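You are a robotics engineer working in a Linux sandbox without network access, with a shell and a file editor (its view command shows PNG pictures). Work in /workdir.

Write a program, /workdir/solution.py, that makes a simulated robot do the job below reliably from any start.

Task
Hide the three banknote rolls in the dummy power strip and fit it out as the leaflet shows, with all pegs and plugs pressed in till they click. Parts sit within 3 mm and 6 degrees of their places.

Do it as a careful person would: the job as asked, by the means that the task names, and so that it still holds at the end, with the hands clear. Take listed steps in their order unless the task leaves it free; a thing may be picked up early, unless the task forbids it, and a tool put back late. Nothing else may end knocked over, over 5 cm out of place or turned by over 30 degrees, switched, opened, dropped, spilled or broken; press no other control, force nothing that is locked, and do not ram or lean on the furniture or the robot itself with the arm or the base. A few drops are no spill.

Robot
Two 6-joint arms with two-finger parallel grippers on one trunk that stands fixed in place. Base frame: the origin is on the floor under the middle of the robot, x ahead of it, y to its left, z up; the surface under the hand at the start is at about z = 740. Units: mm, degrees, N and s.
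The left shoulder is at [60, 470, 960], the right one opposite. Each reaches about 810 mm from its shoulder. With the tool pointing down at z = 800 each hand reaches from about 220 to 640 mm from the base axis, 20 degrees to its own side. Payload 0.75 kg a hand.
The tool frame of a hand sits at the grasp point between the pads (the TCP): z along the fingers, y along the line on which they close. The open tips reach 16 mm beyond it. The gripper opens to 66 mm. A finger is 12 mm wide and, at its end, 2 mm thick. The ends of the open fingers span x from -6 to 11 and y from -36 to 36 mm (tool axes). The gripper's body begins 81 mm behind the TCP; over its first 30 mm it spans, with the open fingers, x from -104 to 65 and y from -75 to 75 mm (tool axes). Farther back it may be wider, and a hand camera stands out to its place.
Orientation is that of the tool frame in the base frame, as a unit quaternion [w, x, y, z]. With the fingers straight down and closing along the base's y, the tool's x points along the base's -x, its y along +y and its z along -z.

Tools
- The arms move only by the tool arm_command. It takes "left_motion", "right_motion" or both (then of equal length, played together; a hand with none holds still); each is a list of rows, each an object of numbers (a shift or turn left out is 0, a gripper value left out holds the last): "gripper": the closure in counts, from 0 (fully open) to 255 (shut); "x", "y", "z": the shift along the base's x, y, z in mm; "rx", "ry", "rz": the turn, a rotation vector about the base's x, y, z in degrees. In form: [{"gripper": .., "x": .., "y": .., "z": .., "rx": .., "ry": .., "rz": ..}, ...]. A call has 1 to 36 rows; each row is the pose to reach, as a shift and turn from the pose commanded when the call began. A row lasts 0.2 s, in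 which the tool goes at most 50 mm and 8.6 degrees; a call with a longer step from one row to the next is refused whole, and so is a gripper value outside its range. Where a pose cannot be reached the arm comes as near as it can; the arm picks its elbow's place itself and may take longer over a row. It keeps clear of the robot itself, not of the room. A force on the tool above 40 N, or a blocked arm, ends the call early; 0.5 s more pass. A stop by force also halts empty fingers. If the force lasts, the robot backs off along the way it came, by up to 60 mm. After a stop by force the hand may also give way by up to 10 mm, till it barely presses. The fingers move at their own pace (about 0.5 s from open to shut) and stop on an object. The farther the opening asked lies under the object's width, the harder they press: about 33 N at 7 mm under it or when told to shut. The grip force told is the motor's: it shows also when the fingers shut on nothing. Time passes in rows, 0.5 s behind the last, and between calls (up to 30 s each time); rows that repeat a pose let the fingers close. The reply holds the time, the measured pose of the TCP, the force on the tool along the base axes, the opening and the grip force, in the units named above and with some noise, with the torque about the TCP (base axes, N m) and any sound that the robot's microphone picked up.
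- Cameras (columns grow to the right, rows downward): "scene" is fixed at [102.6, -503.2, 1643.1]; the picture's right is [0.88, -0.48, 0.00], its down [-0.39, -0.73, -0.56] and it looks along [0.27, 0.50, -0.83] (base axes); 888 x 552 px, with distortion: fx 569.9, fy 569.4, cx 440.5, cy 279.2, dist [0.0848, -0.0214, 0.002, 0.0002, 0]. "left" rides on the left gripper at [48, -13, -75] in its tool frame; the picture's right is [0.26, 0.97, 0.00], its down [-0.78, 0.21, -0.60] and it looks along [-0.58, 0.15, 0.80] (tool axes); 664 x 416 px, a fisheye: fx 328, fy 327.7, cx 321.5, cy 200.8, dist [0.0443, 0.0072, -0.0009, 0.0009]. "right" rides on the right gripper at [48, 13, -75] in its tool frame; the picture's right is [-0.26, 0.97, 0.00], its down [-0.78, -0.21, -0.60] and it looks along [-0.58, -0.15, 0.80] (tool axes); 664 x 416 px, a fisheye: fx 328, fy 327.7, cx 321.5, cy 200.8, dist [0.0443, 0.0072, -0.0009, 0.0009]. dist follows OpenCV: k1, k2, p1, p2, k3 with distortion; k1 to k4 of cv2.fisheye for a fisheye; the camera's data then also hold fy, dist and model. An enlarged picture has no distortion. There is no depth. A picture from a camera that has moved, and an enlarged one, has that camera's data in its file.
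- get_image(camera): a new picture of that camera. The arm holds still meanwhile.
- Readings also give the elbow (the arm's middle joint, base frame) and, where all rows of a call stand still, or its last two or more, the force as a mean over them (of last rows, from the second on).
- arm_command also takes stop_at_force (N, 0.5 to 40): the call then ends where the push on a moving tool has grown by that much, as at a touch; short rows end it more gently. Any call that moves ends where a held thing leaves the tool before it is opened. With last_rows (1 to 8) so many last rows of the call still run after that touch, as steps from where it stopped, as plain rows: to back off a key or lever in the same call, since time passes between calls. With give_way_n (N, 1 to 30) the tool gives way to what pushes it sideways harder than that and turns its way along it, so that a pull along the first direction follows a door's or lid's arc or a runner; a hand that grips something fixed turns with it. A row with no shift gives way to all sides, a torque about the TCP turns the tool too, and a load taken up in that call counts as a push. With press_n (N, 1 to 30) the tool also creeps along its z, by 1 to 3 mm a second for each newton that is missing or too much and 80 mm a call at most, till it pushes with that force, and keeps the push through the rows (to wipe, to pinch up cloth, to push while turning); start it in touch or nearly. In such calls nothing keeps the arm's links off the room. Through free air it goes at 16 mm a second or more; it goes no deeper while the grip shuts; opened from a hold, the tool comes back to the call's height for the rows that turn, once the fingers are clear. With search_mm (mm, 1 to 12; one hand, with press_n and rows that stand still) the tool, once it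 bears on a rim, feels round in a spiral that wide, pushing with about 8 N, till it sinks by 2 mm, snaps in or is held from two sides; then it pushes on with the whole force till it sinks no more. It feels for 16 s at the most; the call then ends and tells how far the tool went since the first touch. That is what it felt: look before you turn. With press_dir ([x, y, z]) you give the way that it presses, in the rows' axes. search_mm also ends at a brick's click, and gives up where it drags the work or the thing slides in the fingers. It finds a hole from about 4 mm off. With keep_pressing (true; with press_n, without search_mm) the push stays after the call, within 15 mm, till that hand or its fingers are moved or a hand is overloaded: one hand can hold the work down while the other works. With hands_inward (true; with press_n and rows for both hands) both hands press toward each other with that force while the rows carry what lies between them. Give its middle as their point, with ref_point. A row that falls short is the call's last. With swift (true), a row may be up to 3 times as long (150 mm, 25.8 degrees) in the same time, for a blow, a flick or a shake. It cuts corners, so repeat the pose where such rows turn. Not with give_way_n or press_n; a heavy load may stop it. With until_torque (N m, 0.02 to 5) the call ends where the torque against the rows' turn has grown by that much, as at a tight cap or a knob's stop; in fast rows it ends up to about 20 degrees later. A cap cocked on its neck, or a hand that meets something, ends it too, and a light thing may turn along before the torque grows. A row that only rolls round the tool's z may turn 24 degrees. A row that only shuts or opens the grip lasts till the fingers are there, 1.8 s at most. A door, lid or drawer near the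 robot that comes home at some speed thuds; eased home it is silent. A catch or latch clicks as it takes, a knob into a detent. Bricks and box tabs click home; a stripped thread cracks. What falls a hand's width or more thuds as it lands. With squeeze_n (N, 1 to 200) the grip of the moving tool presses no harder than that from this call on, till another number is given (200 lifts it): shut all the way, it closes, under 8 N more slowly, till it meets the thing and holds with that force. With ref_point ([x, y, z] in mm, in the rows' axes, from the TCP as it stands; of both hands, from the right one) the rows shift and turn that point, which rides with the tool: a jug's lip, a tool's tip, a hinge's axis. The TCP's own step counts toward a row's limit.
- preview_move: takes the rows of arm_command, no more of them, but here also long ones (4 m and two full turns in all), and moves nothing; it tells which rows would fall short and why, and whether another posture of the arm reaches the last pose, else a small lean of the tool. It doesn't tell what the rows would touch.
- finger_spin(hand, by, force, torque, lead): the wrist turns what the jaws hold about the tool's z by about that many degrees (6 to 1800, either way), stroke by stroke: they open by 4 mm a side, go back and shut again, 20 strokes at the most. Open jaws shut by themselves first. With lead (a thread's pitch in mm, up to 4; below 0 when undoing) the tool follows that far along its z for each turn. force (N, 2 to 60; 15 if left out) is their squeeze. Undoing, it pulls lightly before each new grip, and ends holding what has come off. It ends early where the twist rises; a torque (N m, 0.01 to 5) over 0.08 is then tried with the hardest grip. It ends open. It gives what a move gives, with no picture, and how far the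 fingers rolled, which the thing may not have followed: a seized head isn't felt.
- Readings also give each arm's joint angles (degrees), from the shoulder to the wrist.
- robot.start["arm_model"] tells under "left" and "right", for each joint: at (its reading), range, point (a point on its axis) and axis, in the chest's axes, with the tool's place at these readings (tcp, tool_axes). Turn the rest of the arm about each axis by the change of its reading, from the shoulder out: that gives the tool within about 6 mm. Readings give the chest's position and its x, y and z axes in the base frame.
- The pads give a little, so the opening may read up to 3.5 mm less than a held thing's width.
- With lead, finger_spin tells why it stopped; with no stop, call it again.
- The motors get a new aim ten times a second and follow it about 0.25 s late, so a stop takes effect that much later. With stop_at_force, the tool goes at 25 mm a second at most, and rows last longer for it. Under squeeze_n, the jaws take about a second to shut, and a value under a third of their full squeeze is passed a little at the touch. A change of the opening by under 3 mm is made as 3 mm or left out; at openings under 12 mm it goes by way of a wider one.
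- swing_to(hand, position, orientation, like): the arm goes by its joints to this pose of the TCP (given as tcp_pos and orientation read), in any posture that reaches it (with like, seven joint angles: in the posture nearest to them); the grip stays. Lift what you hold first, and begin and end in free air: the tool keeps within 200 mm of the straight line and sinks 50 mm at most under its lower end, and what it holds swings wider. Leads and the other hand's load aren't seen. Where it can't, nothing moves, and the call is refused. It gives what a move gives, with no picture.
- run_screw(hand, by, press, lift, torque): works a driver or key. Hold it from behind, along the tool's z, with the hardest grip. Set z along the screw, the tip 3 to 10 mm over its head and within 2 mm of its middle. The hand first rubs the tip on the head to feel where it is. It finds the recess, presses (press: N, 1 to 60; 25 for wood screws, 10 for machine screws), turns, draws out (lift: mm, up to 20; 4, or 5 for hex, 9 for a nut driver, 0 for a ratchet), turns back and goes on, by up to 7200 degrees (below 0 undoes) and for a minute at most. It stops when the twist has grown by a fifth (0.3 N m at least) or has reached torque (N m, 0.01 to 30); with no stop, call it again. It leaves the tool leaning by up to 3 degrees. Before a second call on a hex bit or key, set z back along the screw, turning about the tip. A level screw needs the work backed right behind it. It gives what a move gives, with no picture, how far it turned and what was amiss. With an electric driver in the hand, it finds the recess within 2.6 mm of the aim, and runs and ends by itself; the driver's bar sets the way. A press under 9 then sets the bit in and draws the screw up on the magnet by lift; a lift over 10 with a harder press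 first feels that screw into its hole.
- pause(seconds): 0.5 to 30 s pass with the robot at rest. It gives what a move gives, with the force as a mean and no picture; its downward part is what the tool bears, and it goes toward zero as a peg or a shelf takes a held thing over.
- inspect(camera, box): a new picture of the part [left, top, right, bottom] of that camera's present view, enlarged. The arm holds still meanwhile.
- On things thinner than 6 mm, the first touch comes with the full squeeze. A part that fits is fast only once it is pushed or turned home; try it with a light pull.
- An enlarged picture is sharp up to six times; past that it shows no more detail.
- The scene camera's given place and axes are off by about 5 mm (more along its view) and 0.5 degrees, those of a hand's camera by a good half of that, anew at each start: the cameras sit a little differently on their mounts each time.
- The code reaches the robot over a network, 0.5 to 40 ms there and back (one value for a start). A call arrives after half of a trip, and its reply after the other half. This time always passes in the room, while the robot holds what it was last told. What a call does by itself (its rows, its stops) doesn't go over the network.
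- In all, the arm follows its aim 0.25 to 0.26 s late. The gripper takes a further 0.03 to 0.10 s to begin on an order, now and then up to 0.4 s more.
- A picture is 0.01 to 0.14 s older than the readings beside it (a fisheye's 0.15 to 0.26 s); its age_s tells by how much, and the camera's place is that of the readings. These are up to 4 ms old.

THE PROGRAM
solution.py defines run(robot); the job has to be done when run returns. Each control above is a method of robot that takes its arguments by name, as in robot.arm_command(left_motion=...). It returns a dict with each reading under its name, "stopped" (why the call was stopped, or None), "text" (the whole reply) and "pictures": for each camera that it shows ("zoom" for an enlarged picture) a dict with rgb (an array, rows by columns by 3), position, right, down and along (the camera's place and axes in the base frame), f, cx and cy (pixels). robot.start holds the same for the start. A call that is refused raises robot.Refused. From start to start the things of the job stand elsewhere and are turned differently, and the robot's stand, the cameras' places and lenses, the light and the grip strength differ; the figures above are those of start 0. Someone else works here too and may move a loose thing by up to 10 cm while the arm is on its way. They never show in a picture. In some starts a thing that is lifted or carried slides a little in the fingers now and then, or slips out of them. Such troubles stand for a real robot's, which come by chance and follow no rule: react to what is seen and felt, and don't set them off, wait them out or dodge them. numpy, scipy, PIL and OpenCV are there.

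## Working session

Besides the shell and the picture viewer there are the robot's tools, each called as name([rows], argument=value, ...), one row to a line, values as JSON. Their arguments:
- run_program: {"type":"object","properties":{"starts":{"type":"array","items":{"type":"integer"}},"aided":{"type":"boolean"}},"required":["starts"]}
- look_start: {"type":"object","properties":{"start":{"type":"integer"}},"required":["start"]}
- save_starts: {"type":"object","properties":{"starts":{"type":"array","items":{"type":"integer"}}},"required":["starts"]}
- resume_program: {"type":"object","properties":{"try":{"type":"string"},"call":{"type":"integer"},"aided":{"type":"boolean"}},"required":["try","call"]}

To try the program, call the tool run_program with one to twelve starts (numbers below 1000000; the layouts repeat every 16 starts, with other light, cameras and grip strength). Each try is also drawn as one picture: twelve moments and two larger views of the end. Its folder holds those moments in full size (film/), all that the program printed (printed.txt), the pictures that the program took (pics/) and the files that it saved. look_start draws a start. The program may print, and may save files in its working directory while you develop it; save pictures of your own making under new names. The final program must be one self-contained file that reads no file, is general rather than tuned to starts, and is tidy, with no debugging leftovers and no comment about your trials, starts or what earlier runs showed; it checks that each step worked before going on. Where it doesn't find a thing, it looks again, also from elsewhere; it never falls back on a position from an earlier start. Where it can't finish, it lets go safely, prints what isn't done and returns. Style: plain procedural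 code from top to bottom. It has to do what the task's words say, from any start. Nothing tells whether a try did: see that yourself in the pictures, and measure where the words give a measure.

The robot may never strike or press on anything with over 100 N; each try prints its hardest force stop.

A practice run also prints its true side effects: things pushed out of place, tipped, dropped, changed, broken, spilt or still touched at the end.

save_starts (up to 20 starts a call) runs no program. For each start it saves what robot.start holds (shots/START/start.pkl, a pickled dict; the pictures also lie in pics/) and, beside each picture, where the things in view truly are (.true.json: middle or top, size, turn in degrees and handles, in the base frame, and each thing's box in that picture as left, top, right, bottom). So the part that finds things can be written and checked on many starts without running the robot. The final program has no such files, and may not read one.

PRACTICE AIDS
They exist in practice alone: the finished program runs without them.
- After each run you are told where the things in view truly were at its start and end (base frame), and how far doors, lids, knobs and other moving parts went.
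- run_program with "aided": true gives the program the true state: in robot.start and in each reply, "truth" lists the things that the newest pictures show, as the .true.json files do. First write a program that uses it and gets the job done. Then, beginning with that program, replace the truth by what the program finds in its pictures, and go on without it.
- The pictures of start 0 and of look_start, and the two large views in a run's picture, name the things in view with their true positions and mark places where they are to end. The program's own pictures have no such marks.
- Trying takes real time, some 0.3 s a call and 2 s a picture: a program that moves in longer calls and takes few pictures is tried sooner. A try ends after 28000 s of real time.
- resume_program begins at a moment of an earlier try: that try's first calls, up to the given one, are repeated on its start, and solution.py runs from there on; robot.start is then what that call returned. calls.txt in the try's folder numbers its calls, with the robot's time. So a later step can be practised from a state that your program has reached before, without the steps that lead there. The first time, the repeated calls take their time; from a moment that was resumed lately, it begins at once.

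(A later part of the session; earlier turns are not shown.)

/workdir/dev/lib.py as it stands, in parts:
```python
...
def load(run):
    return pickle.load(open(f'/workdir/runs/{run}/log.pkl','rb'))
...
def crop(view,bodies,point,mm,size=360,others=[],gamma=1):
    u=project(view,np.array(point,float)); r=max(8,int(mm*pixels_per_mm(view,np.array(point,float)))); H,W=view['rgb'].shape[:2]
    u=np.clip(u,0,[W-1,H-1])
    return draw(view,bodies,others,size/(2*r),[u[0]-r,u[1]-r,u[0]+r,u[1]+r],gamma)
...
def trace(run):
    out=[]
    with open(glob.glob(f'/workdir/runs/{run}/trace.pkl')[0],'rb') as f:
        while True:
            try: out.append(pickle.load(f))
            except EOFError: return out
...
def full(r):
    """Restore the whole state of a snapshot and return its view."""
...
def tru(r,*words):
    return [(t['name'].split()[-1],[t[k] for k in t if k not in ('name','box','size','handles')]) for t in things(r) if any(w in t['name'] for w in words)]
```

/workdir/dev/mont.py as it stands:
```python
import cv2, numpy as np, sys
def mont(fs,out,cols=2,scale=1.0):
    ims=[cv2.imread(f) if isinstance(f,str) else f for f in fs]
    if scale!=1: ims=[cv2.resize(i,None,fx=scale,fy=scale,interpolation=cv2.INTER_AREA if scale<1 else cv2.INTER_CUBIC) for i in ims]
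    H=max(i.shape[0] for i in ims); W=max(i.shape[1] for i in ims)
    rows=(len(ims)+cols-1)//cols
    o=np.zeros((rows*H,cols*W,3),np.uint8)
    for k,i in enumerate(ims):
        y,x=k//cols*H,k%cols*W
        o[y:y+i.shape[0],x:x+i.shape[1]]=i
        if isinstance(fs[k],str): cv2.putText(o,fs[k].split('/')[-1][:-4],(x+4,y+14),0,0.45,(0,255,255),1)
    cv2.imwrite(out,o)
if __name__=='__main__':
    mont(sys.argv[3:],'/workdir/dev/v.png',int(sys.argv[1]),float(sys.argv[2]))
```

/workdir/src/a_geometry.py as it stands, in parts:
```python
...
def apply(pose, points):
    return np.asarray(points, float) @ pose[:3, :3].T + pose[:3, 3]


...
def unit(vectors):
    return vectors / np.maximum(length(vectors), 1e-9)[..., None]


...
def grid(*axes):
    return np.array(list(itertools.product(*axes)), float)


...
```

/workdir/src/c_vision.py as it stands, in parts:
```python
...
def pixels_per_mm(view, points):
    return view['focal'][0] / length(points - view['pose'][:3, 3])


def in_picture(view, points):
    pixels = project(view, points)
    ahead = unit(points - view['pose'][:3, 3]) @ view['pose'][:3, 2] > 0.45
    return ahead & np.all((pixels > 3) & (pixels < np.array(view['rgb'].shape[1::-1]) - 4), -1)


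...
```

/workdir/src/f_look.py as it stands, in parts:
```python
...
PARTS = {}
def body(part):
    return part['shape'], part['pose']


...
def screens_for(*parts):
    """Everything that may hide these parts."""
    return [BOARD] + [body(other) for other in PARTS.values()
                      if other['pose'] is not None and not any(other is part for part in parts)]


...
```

```bash
cd /workdir/dev; sed -n 499,743p ../runs/029_start25/log.txt | grep -v "  width \|   found\|  over" | sed 's/innov.*//; s/trim.*//; s/  */ /g' | cut -c1-150
```

```text
=== #741 night light clock 1287.4 cpu 134.96
night light 0 1287.4
 close night light 0.86 0.99
 off seat [ 27.04 -132.69 -38.39 83.17 -46.37 -36.21] 0
 plan 2.64 2 43 [('right', ([ 0.48, 0.27, -0.83]))] [ 27.54 -186.39 21.14]
 there night light 0.85 0.74
 there night light 0.99 0.76
 miss 0.57 [([ 0.01, -0.1 , 1.56, 0.4 , -0.46, 0.11])]
 widths [39.2] 43
 grip right 0.9 0.9 [-0.12 0.66 -0.67 2.28 -3.38 0.22] 
 place False 8 0.0 3.47
 grip right 0.87 0.87 [-0.09 0.06 0.04 -0.32 -0.15 -0.1 ] 
 grip right 0.86 0.86 [-0.07 0.03 0.04 -0.19 -0.08 -0.06] 
 grip right 0.83 0.83 [-0.04 0.03 0.03 -0.2 -0.05 0.02] 
night light 1 1340.7
 close night light 0.81 0.99
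 off seat [-164.72 -47.25 -38.27 71.59 -71.47 -67.5 ] 0
 plan 1.65 8 38 [('left', ([ 0.74, -0.18, -0.64]))] [-164.23 -100.95 21.25]
 there night light 0.61 0.81
 there night light 0.98 0.75
 miss 0.29 [([-0.13, -0.19, 0.51, -0.12, -0.17, 0.07])]
 widths [38.5] 38
 grip left 0.85 0.85 [ 2.49 -0.09 2.23 -0.47 4.29 0.23] 
 place True 8 0.0 0.57
 grip left 0.92 0.92 [ 0.05 -0.03 -0.12 0.68 -0.28 -1.07] 
 grip left 0.92 0.92 [ 0.12 -0. -0.08 0.07 -0.02 -0.13] 
 grip left 0.9 0.9 [ 0.27 -0.09 0.05 0.3 0.64 0.07] 
 settle 0 [[ 0.09 -0.03 0.63]] [-0.12 0.09]
 grip left 0.92 0.92 [ 0.14 -0.03 -0.05 0.15 0.16 -0.06] 
 settle 1 [[-0.07 -0.29 0.97]] [-0.28 0.22]
 settle 2 [[ 0.01 -0.02 1.8 ]] [-0.5 0.01]
 grip left 0.91 0.91 [ 0.17 -0.05 -0.01 0.15 0.36 0.09] 
 settle 3 [[-0.04 -0.48 1.1 ]] [-0.13 0.48]
 grip left 0.93 0.93 [ 0.07 -0.01 0. 0.01 0.12 0.06] 
 settle 4 [[-0.09 -0.07 1.13]] [-0.51 0.4 ]
 settle 5 [[0.8 0.2 1.18]] [-0. 0.]
 grip left 0.94 0.94 [ 0.09 -0.01 -0. -0.01 0.12 0.14] 
 settle 6 [[-0.04 -0.23 1.24]] [-0.65 -0.18]
 grip left 0.91 0.91 [ 0.1 -0.02 0. 0.06 0.11 0.03] 
 settle 7 [[ 0.41 -0.12 1.4 ]] [0.03 0.68]
 settle 8 [[-0.83 -0.56 1.56]] [ 0.2 -0.15]
 SETBACK it does not go into its seat
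night light 2 1547.1
 place True 8 0.0 0.56
 grip left 0.92 0.92 [ 0.06 -0.03 0.03 0.15 0.07 -0.15] 
 grip left 0.91 0.91 [ 0.08 -0.01 0.04 0.04 0.09 -0.02] 
 grip left 0.9 0.9 [ 0.05 -0.01 0.04 0.07 0.12 -0.04] 
 settle 0 [[ 0.14 -0.54 1.04]] [-0.12 0.1 ]
 grip left 0.9 0.9 [ 0.04 -0.02 0.02 0.09 0.1 -0.04] 
 settle 1 [[ 0.48 -0.45 1.43]] [-0.27 0.22]
 settle 2 [[0.5 0.04 1.35]] [-0.5 0.02]
 grip left 0.94 0.94 [ 0.07 -0.01 0.03 0.06 0.08 -0.01] 
 settle 3 [[ 0.04 -0.55 1.16]] [-0.12 0.49]
 grip left 0.96 0.96 [ 0.06 0. 0.02 -0.01 0.1 0.05] 
 settle 4 [[0.52 0.09 1.47]] [-0.5 0.41]
 settle 5 [[-0.27 0.98 -2.7 ]] [-0. 0.]
 grip left 0.3 0.94 [-0.28 0.29 3.24 -0.28 -7.62 1.04] 
 SETBACK it slid in the fingers
 place False 8 0.0 3.74
 grip left 0.85 0.85 [-0. 0.03 -0.02 0.11 0.09 0.11] 
 grip left 0.85 0.85 [ 0.11 -0.02 -0.04 0.01 0.11 -0.03] 
 grip left 0.87 0.87 [ 0.06 0.01 -0.02 0.05 0.15 0.04] 
night light 3 1690.0
 close night light 0.96 0.99
 off seat [-157.3 40.94 -37.72 72.38 -65.09 -68.78] 0
 plan 1.61 8 38 [('left', ([ 0.71, -0.11, -0.7 ]))] [-156.89 -12.77 21.83]
 there night light 0.65 0.97
 there night light 0.98 0.96
 miss 0.58 [([-0.4 , -0.26, 0.83, 0.8 , 0.56, -0.04])]
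 widths [38.5] 38
 grip left 0.83 0.83 [ 0.72 -0.08 0.9 0.28 0.57 0.13] 
 place True 8 0.0 0.63
 grip left 0.88 0.88 [-0.04 -0.06 -0.03 0.38 -0.34 -0.21] 
 grip left 0.89 0.89 [ 0.03 -0.01 -0.04 0.01 -0.11 0.06] 
 grip left 0.88 0.88 [ 0.01 -0. -0.02 -0.06 -0.06 0.12] 
 settle 0 [[-0.04 -0.07 0.12]] [-0.12 0.09]
 grip left 0.86 0.86 [ 0.01 -0.01 -0.03 -0.01 -0.05 0.09] 
 push 0.0 read [-8.41 5.8 6.11 0.2 0.39 -0.16] off [ 0.31 -0.21 13.87] [0.14 1.38 0.61] 
 push 4.0 read [ 21.95 -12.9 -3.73 -0.06 0.1 0.05] off [-0.5 0.33 13.78] [-0.15 -0.03 0.15] 
 push 8.0 read [-8.91 4.49 8.66 -0.15 -0.21 0.3 ] off [-0.41 1.83 9.15] [0.07 0.78 0.3 ] 
 push 12.0 read [15.44 -7.36 13.59 0. 0.11 0.19] off [0.27 1.26 8.65] [-0.22 0.33 0.66] 
 push 15.0 read [-0.96 2.04 18.33 -0.23 0.18 0.31] off [0.69 1.02 8.98] [-0.08 0.2 0.22] 
 push 18.0 read [ 17.18 -10.14 17.61 -0.37 -0.37 0.68] off [0.38 1.76 7.66] [ 0.1 -0.23 0.28] 
 push 20.0 read [-10.28 5.82 20.5 -0.47 -0.54 1.01] off [0.55 1.72 7.88] [ 0.26 0.12 -0.04] 
 push 22.0 read [ 24.21 -12.06 21.93 -0.06 -0.03 0. ] off [0.65 2.19 5.66] [ 0.22 -0.35 -0.3 ] 
 push 24.0 read [-7.12 7.27 26.09 -0.37 -0.17 0.35] off [0.81 1.84 5.94] [ 0.12 -0.21 0.08] 
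 push 26.0 read [-11.82 8.89 26.63 -0.44 -0.66 0.71] off [0.8 1.57 6.29] [ 0.22 -0.01 -0.09] 
 #1057 arm_command stopped in row 4 (left hand): the force on the tool passed its limit at 40 N (the readings are from after the stop); the commanded 
 there night light 0.98 0.97
 off seat [-0.56 0.17 3.13 -2.85 0.45 -0. ] 1
night light 4 1768.9
 close night light 0.88 0.98
 off seat [-1.5 1.35 3.23 -2.83 1.19 5.25] 1
 thumb left -30.0 315.0 0.28
 there night light 0.73 0.87
 stands [-0.81 1.42 3.03 -2.92 1.21 3.31]
 touch [[ 0.87 -1.07 -1.15]]
 push 0.0 read [-20.13 14.7 0.12 -0.16 -0.29 0.08] off [0.89 2.52 1.81] [ 0.21 0.48 -0.21] 
 push 4.0 read [10.66 -7.47 -1.44 -0.2 -0.28 -0.02] off [-0.23 1.29 1.49] [ 0.23 0.37 -0.07] 
 push 8.0 read [13.44 -9.29 5.67 -0.12 -0.14 -0.03] off [-0.37 1.27 1.7 ] [ 0.14 0. -0.07] 
 push 12.0 read [-6.57 6.05 13.6 -0.06 -0.23 0.02] off [-0.41 1.19 2. ] [ 0.2 0.13 -0.07] 
 push 15.0 read [12.99 -9.1 21.13 0.33 0.22 -0.02] off [0.27 0.53 2.46] [ 0.07 0. -0.07] 
 push 18.0 read [ 5.42 -2.31 18.91 -0.34 -0.49 0.01] off [-0.07 1.14 2.9 ] [ 0.21 0.11 -0.05] 
 push 20.0 read [12.2 -7.63 23.24 -0.2 -0.45 -0.03] off [-0.17 1.08 3.12] [ 0.18 0. -0.06] 
 push 22.0 read [-10.35 9.25 21.04 -0.24 -0.56 -0.02] off [-0.48 1. 3.37] [ 0.21 0.11 -0.07] 
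 push 24.0 read [-3.84 4.6 25.55 -0.05 -0.43 -0.02] off [-0.39 0.72 3.58] [ 0.18 0.05 -0.11] 
 #1083 arm_command stopped in row 5 (left hand): the force on the tool passed its limit at 40 N (the readings are from after the stop); the commanded 
 there night light 0.26 0.27
 refit 0.27 [0. 0. 0. 0. 0. 0.]
 SETBACK it is not where it was
night light 5 1809.6
 close night light 0.9 0.98
 off seat [-0.25 0.23 2.56 -6.68 0.35 -1.18] 2
 thumb left -30.0 315.0 0.26
 there night light 0.76 0.86
 stands [-0.11 0.11 2.93 -6.47 0.13 -3.43]
 touch [[-0.01 0.1 -0.02]]
 push 0.0 read [ 6.96 -5.37 3.05 0.2 0.31 -0.08] off [0.12 4.93 2.64] [ 0.49 0.85 -0.3 ] 
 push 4.0 read [11.23 -6.72 7.48 0.21 0.38 -0.04] off [0.35 3.18 0.77] [ 0.37 0.25 -0.05] 
 #1106 arm_command None ['heard: snap']
 push 8.0 read [ 1.79 0.15 12.34 -0.34 -0.21 0.05] off [-0.05 -0.9 0.18] [-0.31 -0.23 0.41] 
 there night light 0.53 0.87
 off seat [-0.16 -0.67 2.35 0.59 -0.15 0. ] 3
=== #1110 adaptor clock 1858.8 cpu 163.62
```

```bash
cd /workdir/dev; export OMP_NUM_THREADS=1; grep "found" ../runs/029_start21/log.txt | head -20; cat > t.py <<'E'
from lib import *
ims=[]
R=[r for r in trace('029_start21') if r['view'] is not None]
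for c in (453,455):
    r=min(R,key=lambda r:abs(r['call']-c)); v=full(r); p=PARTS['switch']; pt=apply(p['pose'],p['middle'])
    ims+=[cv2.resize(crop(v,b,pt,50,260,gamma=.7),(260,260)) for b in ([],[body(p)])]
    print(r['call'],r['tag'],PARTS['adaptor']['pose'])
R=[r for r in trace('029_start25') if r['view'] is not None and r.get('name')=='night light']
print([(r['call'],r['tag'][0]) for r in R])
L=[r for r in R if r['tag']=='load']
W=[r for r in R if r['tag']=='watch']
for r in [W[2],W[3],L[4],L[5],L[7],L[12],L[-9],L[-2]]:
    v=full(r); p=PARTS['night light']; pt=apply(p['pose'],(0,0,0))
    ims+=[cv2.resize(crop(v,b,pt,38,260,screens_for(p),gamma=.8),(260,260)) for b in ([],[body(p)])]
    cv2.putText(ims[-2],'#%d'%r['call'],(4,14),0,.5,(0,255,0),1)
    print(r['call'],p['pose'][:3,1],p['pose'][:3,2],tru(r,'night'))
mont(ims[0:10:2]+ims[1:10:2]+ims[10::2]+ims[11::2],'v.png',5,1)
E
python t.py | cut -c1-500
```

```text
   found deck 0.96 1.0 [-93.14   0.18   0.19]
   found frame 0.82 0.57 [-183.07  -20.16    0.17]
   found repeller 0.91 1.0 [-218.5  -309.88   19.75]
   found switch 0.91 1.0 [  73.92 -368.8    30.16]
   found roll 3 0.9 1.0 [ 40.   244.68  11.17]
   found stick 0.88 0.89 [-169.87 -365.16   13.1 ]
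   found charger 0.88 1.0 [  -7.48 -340.86   13.18]
   found night light 0.83 0.99 [  69.49 -238.58   21.16]
   found roll 2 0.82 0.98 [-19.97 244.78  11.11]
   found red socket 0.82 1.0 [-112.5   381.96    0.45]
   found roll 1 0.8 0.99 [-80.33 245.06  11.24]
   found blue socket 0.79 1.0 [ 51.11 388.34   0.23]
   found left peg 0.78 0.99 [-104.33 -377.79    9.  ]
   found green socket 0.76 0.98 [-219.34  387.77    0.32]
   found yellow socket 0.76 1.0 [228.01 318.37  -7.48]
   found right peg 0.76 1.0 [-133.71 -296.09    9.01]
   found switch 0.79 1.0 [-139.66  289.41    0.47]
   found adaptor 0.94 1.0 [-93.46 105.49  16.03]
454 at None
454 at None
[(745, 'w'), (749, 'w'), (757, 'l'), (759, 'l'), (764, 'l'), (768, 'l'), (780, 'w'), (784, 'w'), (789, 'l'), (791, 'l'), (796, 'l'), (800, 'l'), (809, 'l'), (834, 'l'), (847, 'l'), (872, 'l'), (885, 'l'), (912, 'l'), (916, 'l'), (918, 'l'), (931, 'l'), (956, 'l'), (969, 'l'), (994, 'l'), (998, 'l'), (1003, 'l'), (1007, 'l'), (1017, 'w'), (1020, 'w'), (1028, 'l'), (1030, 'l'), (1034, 'l'), (1038, 'l'), (1047, 'l'), (1062, 'w'), (1066, 'w'), (1086, 'w'), (1097, 'w'), (1109, 'w')]
780 [-0.05 -0.    1.  ] [-1.   -0.01 -0.05] [('light', [[404.0, -1.0, 769.0], -160.0, 97, [744.0, 793.0]])]
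784 [-0.06 -0.    1.  ] [-1.   -0.01 -0.06] [('light', [[404.0, -1.0, 769.0], -160.0, 97, [744.0, 793.0]])]
789 [ 0.02 -0.01  1.  ] [-1.    0.    0.02] [('light', [[402.0, -1.0, 797.0], -159.0, 97, [773.0, 821.0]])]
791 [-0.02  1.    0.01] [ 0.01 -0.01  1.  ] [('light', [[577.0, 49.0, 863.0], 88.0, 9, [829.0, 897.0]])]
800 [-0.01  1.   -0.01] [0.01 0.01 1.  ] [('light', [[578.0, 48.0, 839.0], 87.0, 8, [805.0, 872.0]])]
885 [ 0.26  0.97 -0.01] [-0.    0.01  1.  ] [('light', [[579.0, 48.0, 840.0], 71.0, 8, [806.0, 873.0]])]
994 [0.19 0.97 0.13] [ 0.03 -0.14  0.99] [('light', [[579.0, 42.0, 828.0], 87.0, 5, [795.0, 861.0]])]
1038 [-0.01  1.    0.01] [ 0.02 -0.01  1.  ] [('light', [[580.0, 45.0, 841.0], 86.0, 2, [810.0, 872.0]])]
```

View /workdir/dev/v.png

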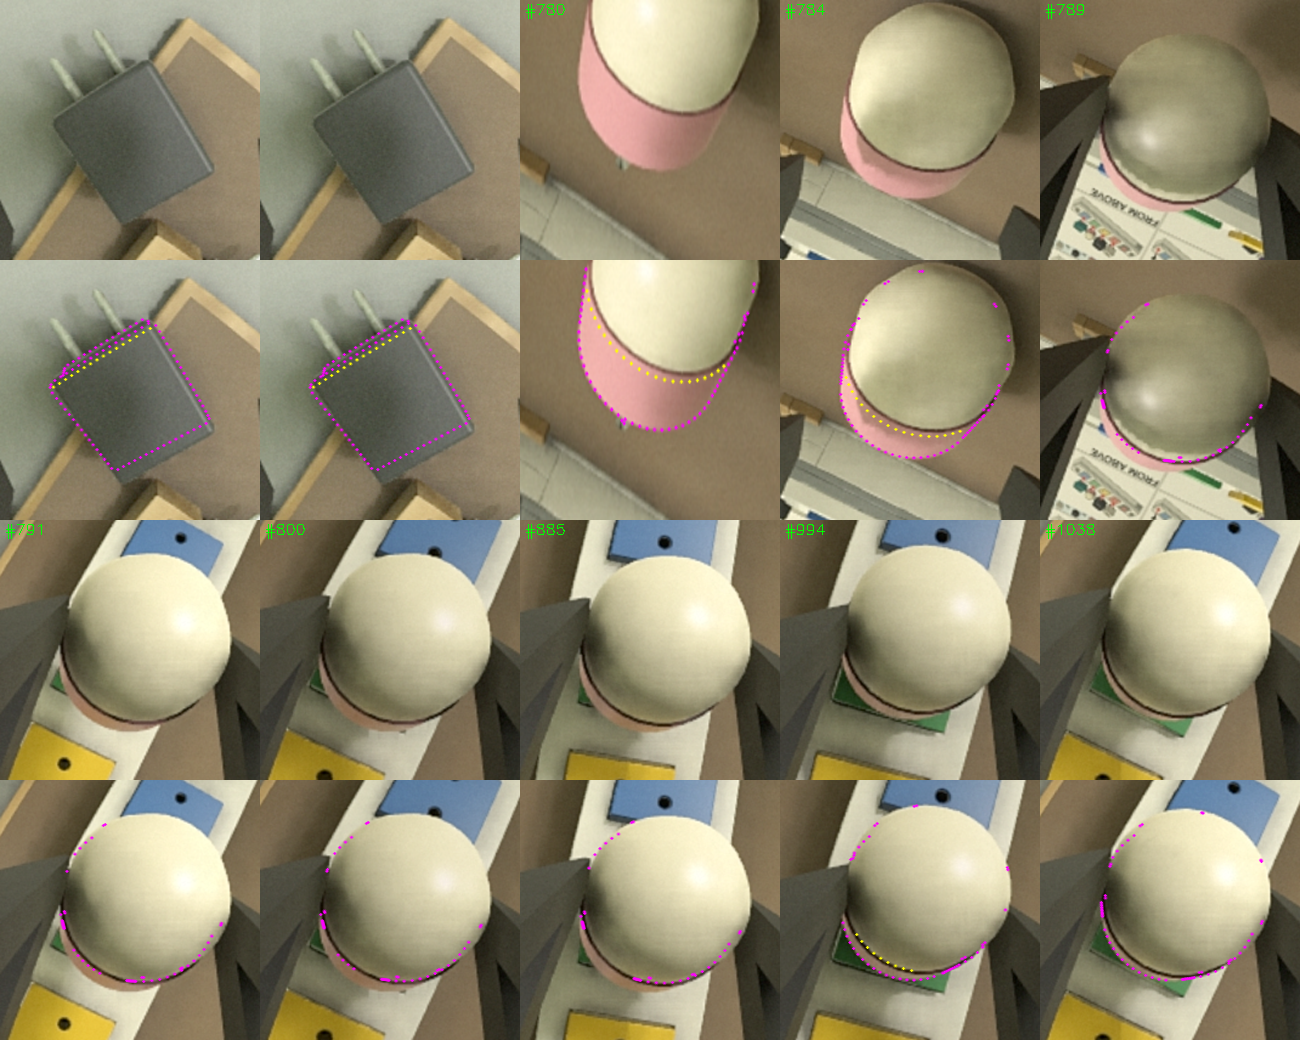

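```bash
cd /workdir/dev; export OMP_NUM_THREADS=1; cat > nl0.py <<'E'
from lib import *
keep=[]
for run in sorted(glob.glob('/workdir/runs/02[789]_*')):
    run=run.split('/')[-1]; R=[r for r in trace(run) if r['view'] is not None]
    for a,b in zip(R,R[1:]):
        if b.get('name')=='night light':
            if a['tag']=='at' and b['tag']=='watch': keep.append((run,dict(a,parts=b['parts'],name='night light')))
            keep.append((run,b))
pickle.dump(keep,open('nl.pkl','wb')); print(len(keep))
E
python nl0.py; cat > t.py <<'E'
from lib import *
K=pickle.load(open('nl.pkl','rb')); c=[]
for run,r in K:
    v=full(r); p=PARTS['night light']
    if p['pose'] is None or r['tag']=='load': continue
    pt=apply(p['pose'],(0,0,12)); s=unit(v['pose'][:3,3]-pt)@p['pose'][:3,2]
    if in_picture(v,pt[None]+grid((-25,25),(-25,25),(-10,20))).all(): c.append((s,pixels_per_mm(v,pt),run,r))
ims=[]
for lo,hi in ((-.8,-.3),(-.3,.1),(.1,.4),(.4,.7)):
    s,ppm,run,r=max((x for x in c if lo<x[0]<hi),key=lambda x:x[1])
    v=full(r); p=PARTS['night light']; pt=apply(p['pose'],(0,0,12)); print(run,r['call'],s,ppm)
    ims+=[cv2.resize(crop(v,b,pt,36,330,screens_for(p),gamma=.8),(330,330)) for b in ([],[body(p)])]
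mont(ims[0::2]+ims[1::2],'v.png',4,1)
E
python t.py
```

```text
483
028_start14 900 -0.7852286514412183 2.641372538812685
028_start5 918 0.019349035461770036 2.683537031811415
027_start1 1163 0.27529218359079954 2.712656054346347
029_start19 961 0.6823575516258235 2.6645303437019168
```

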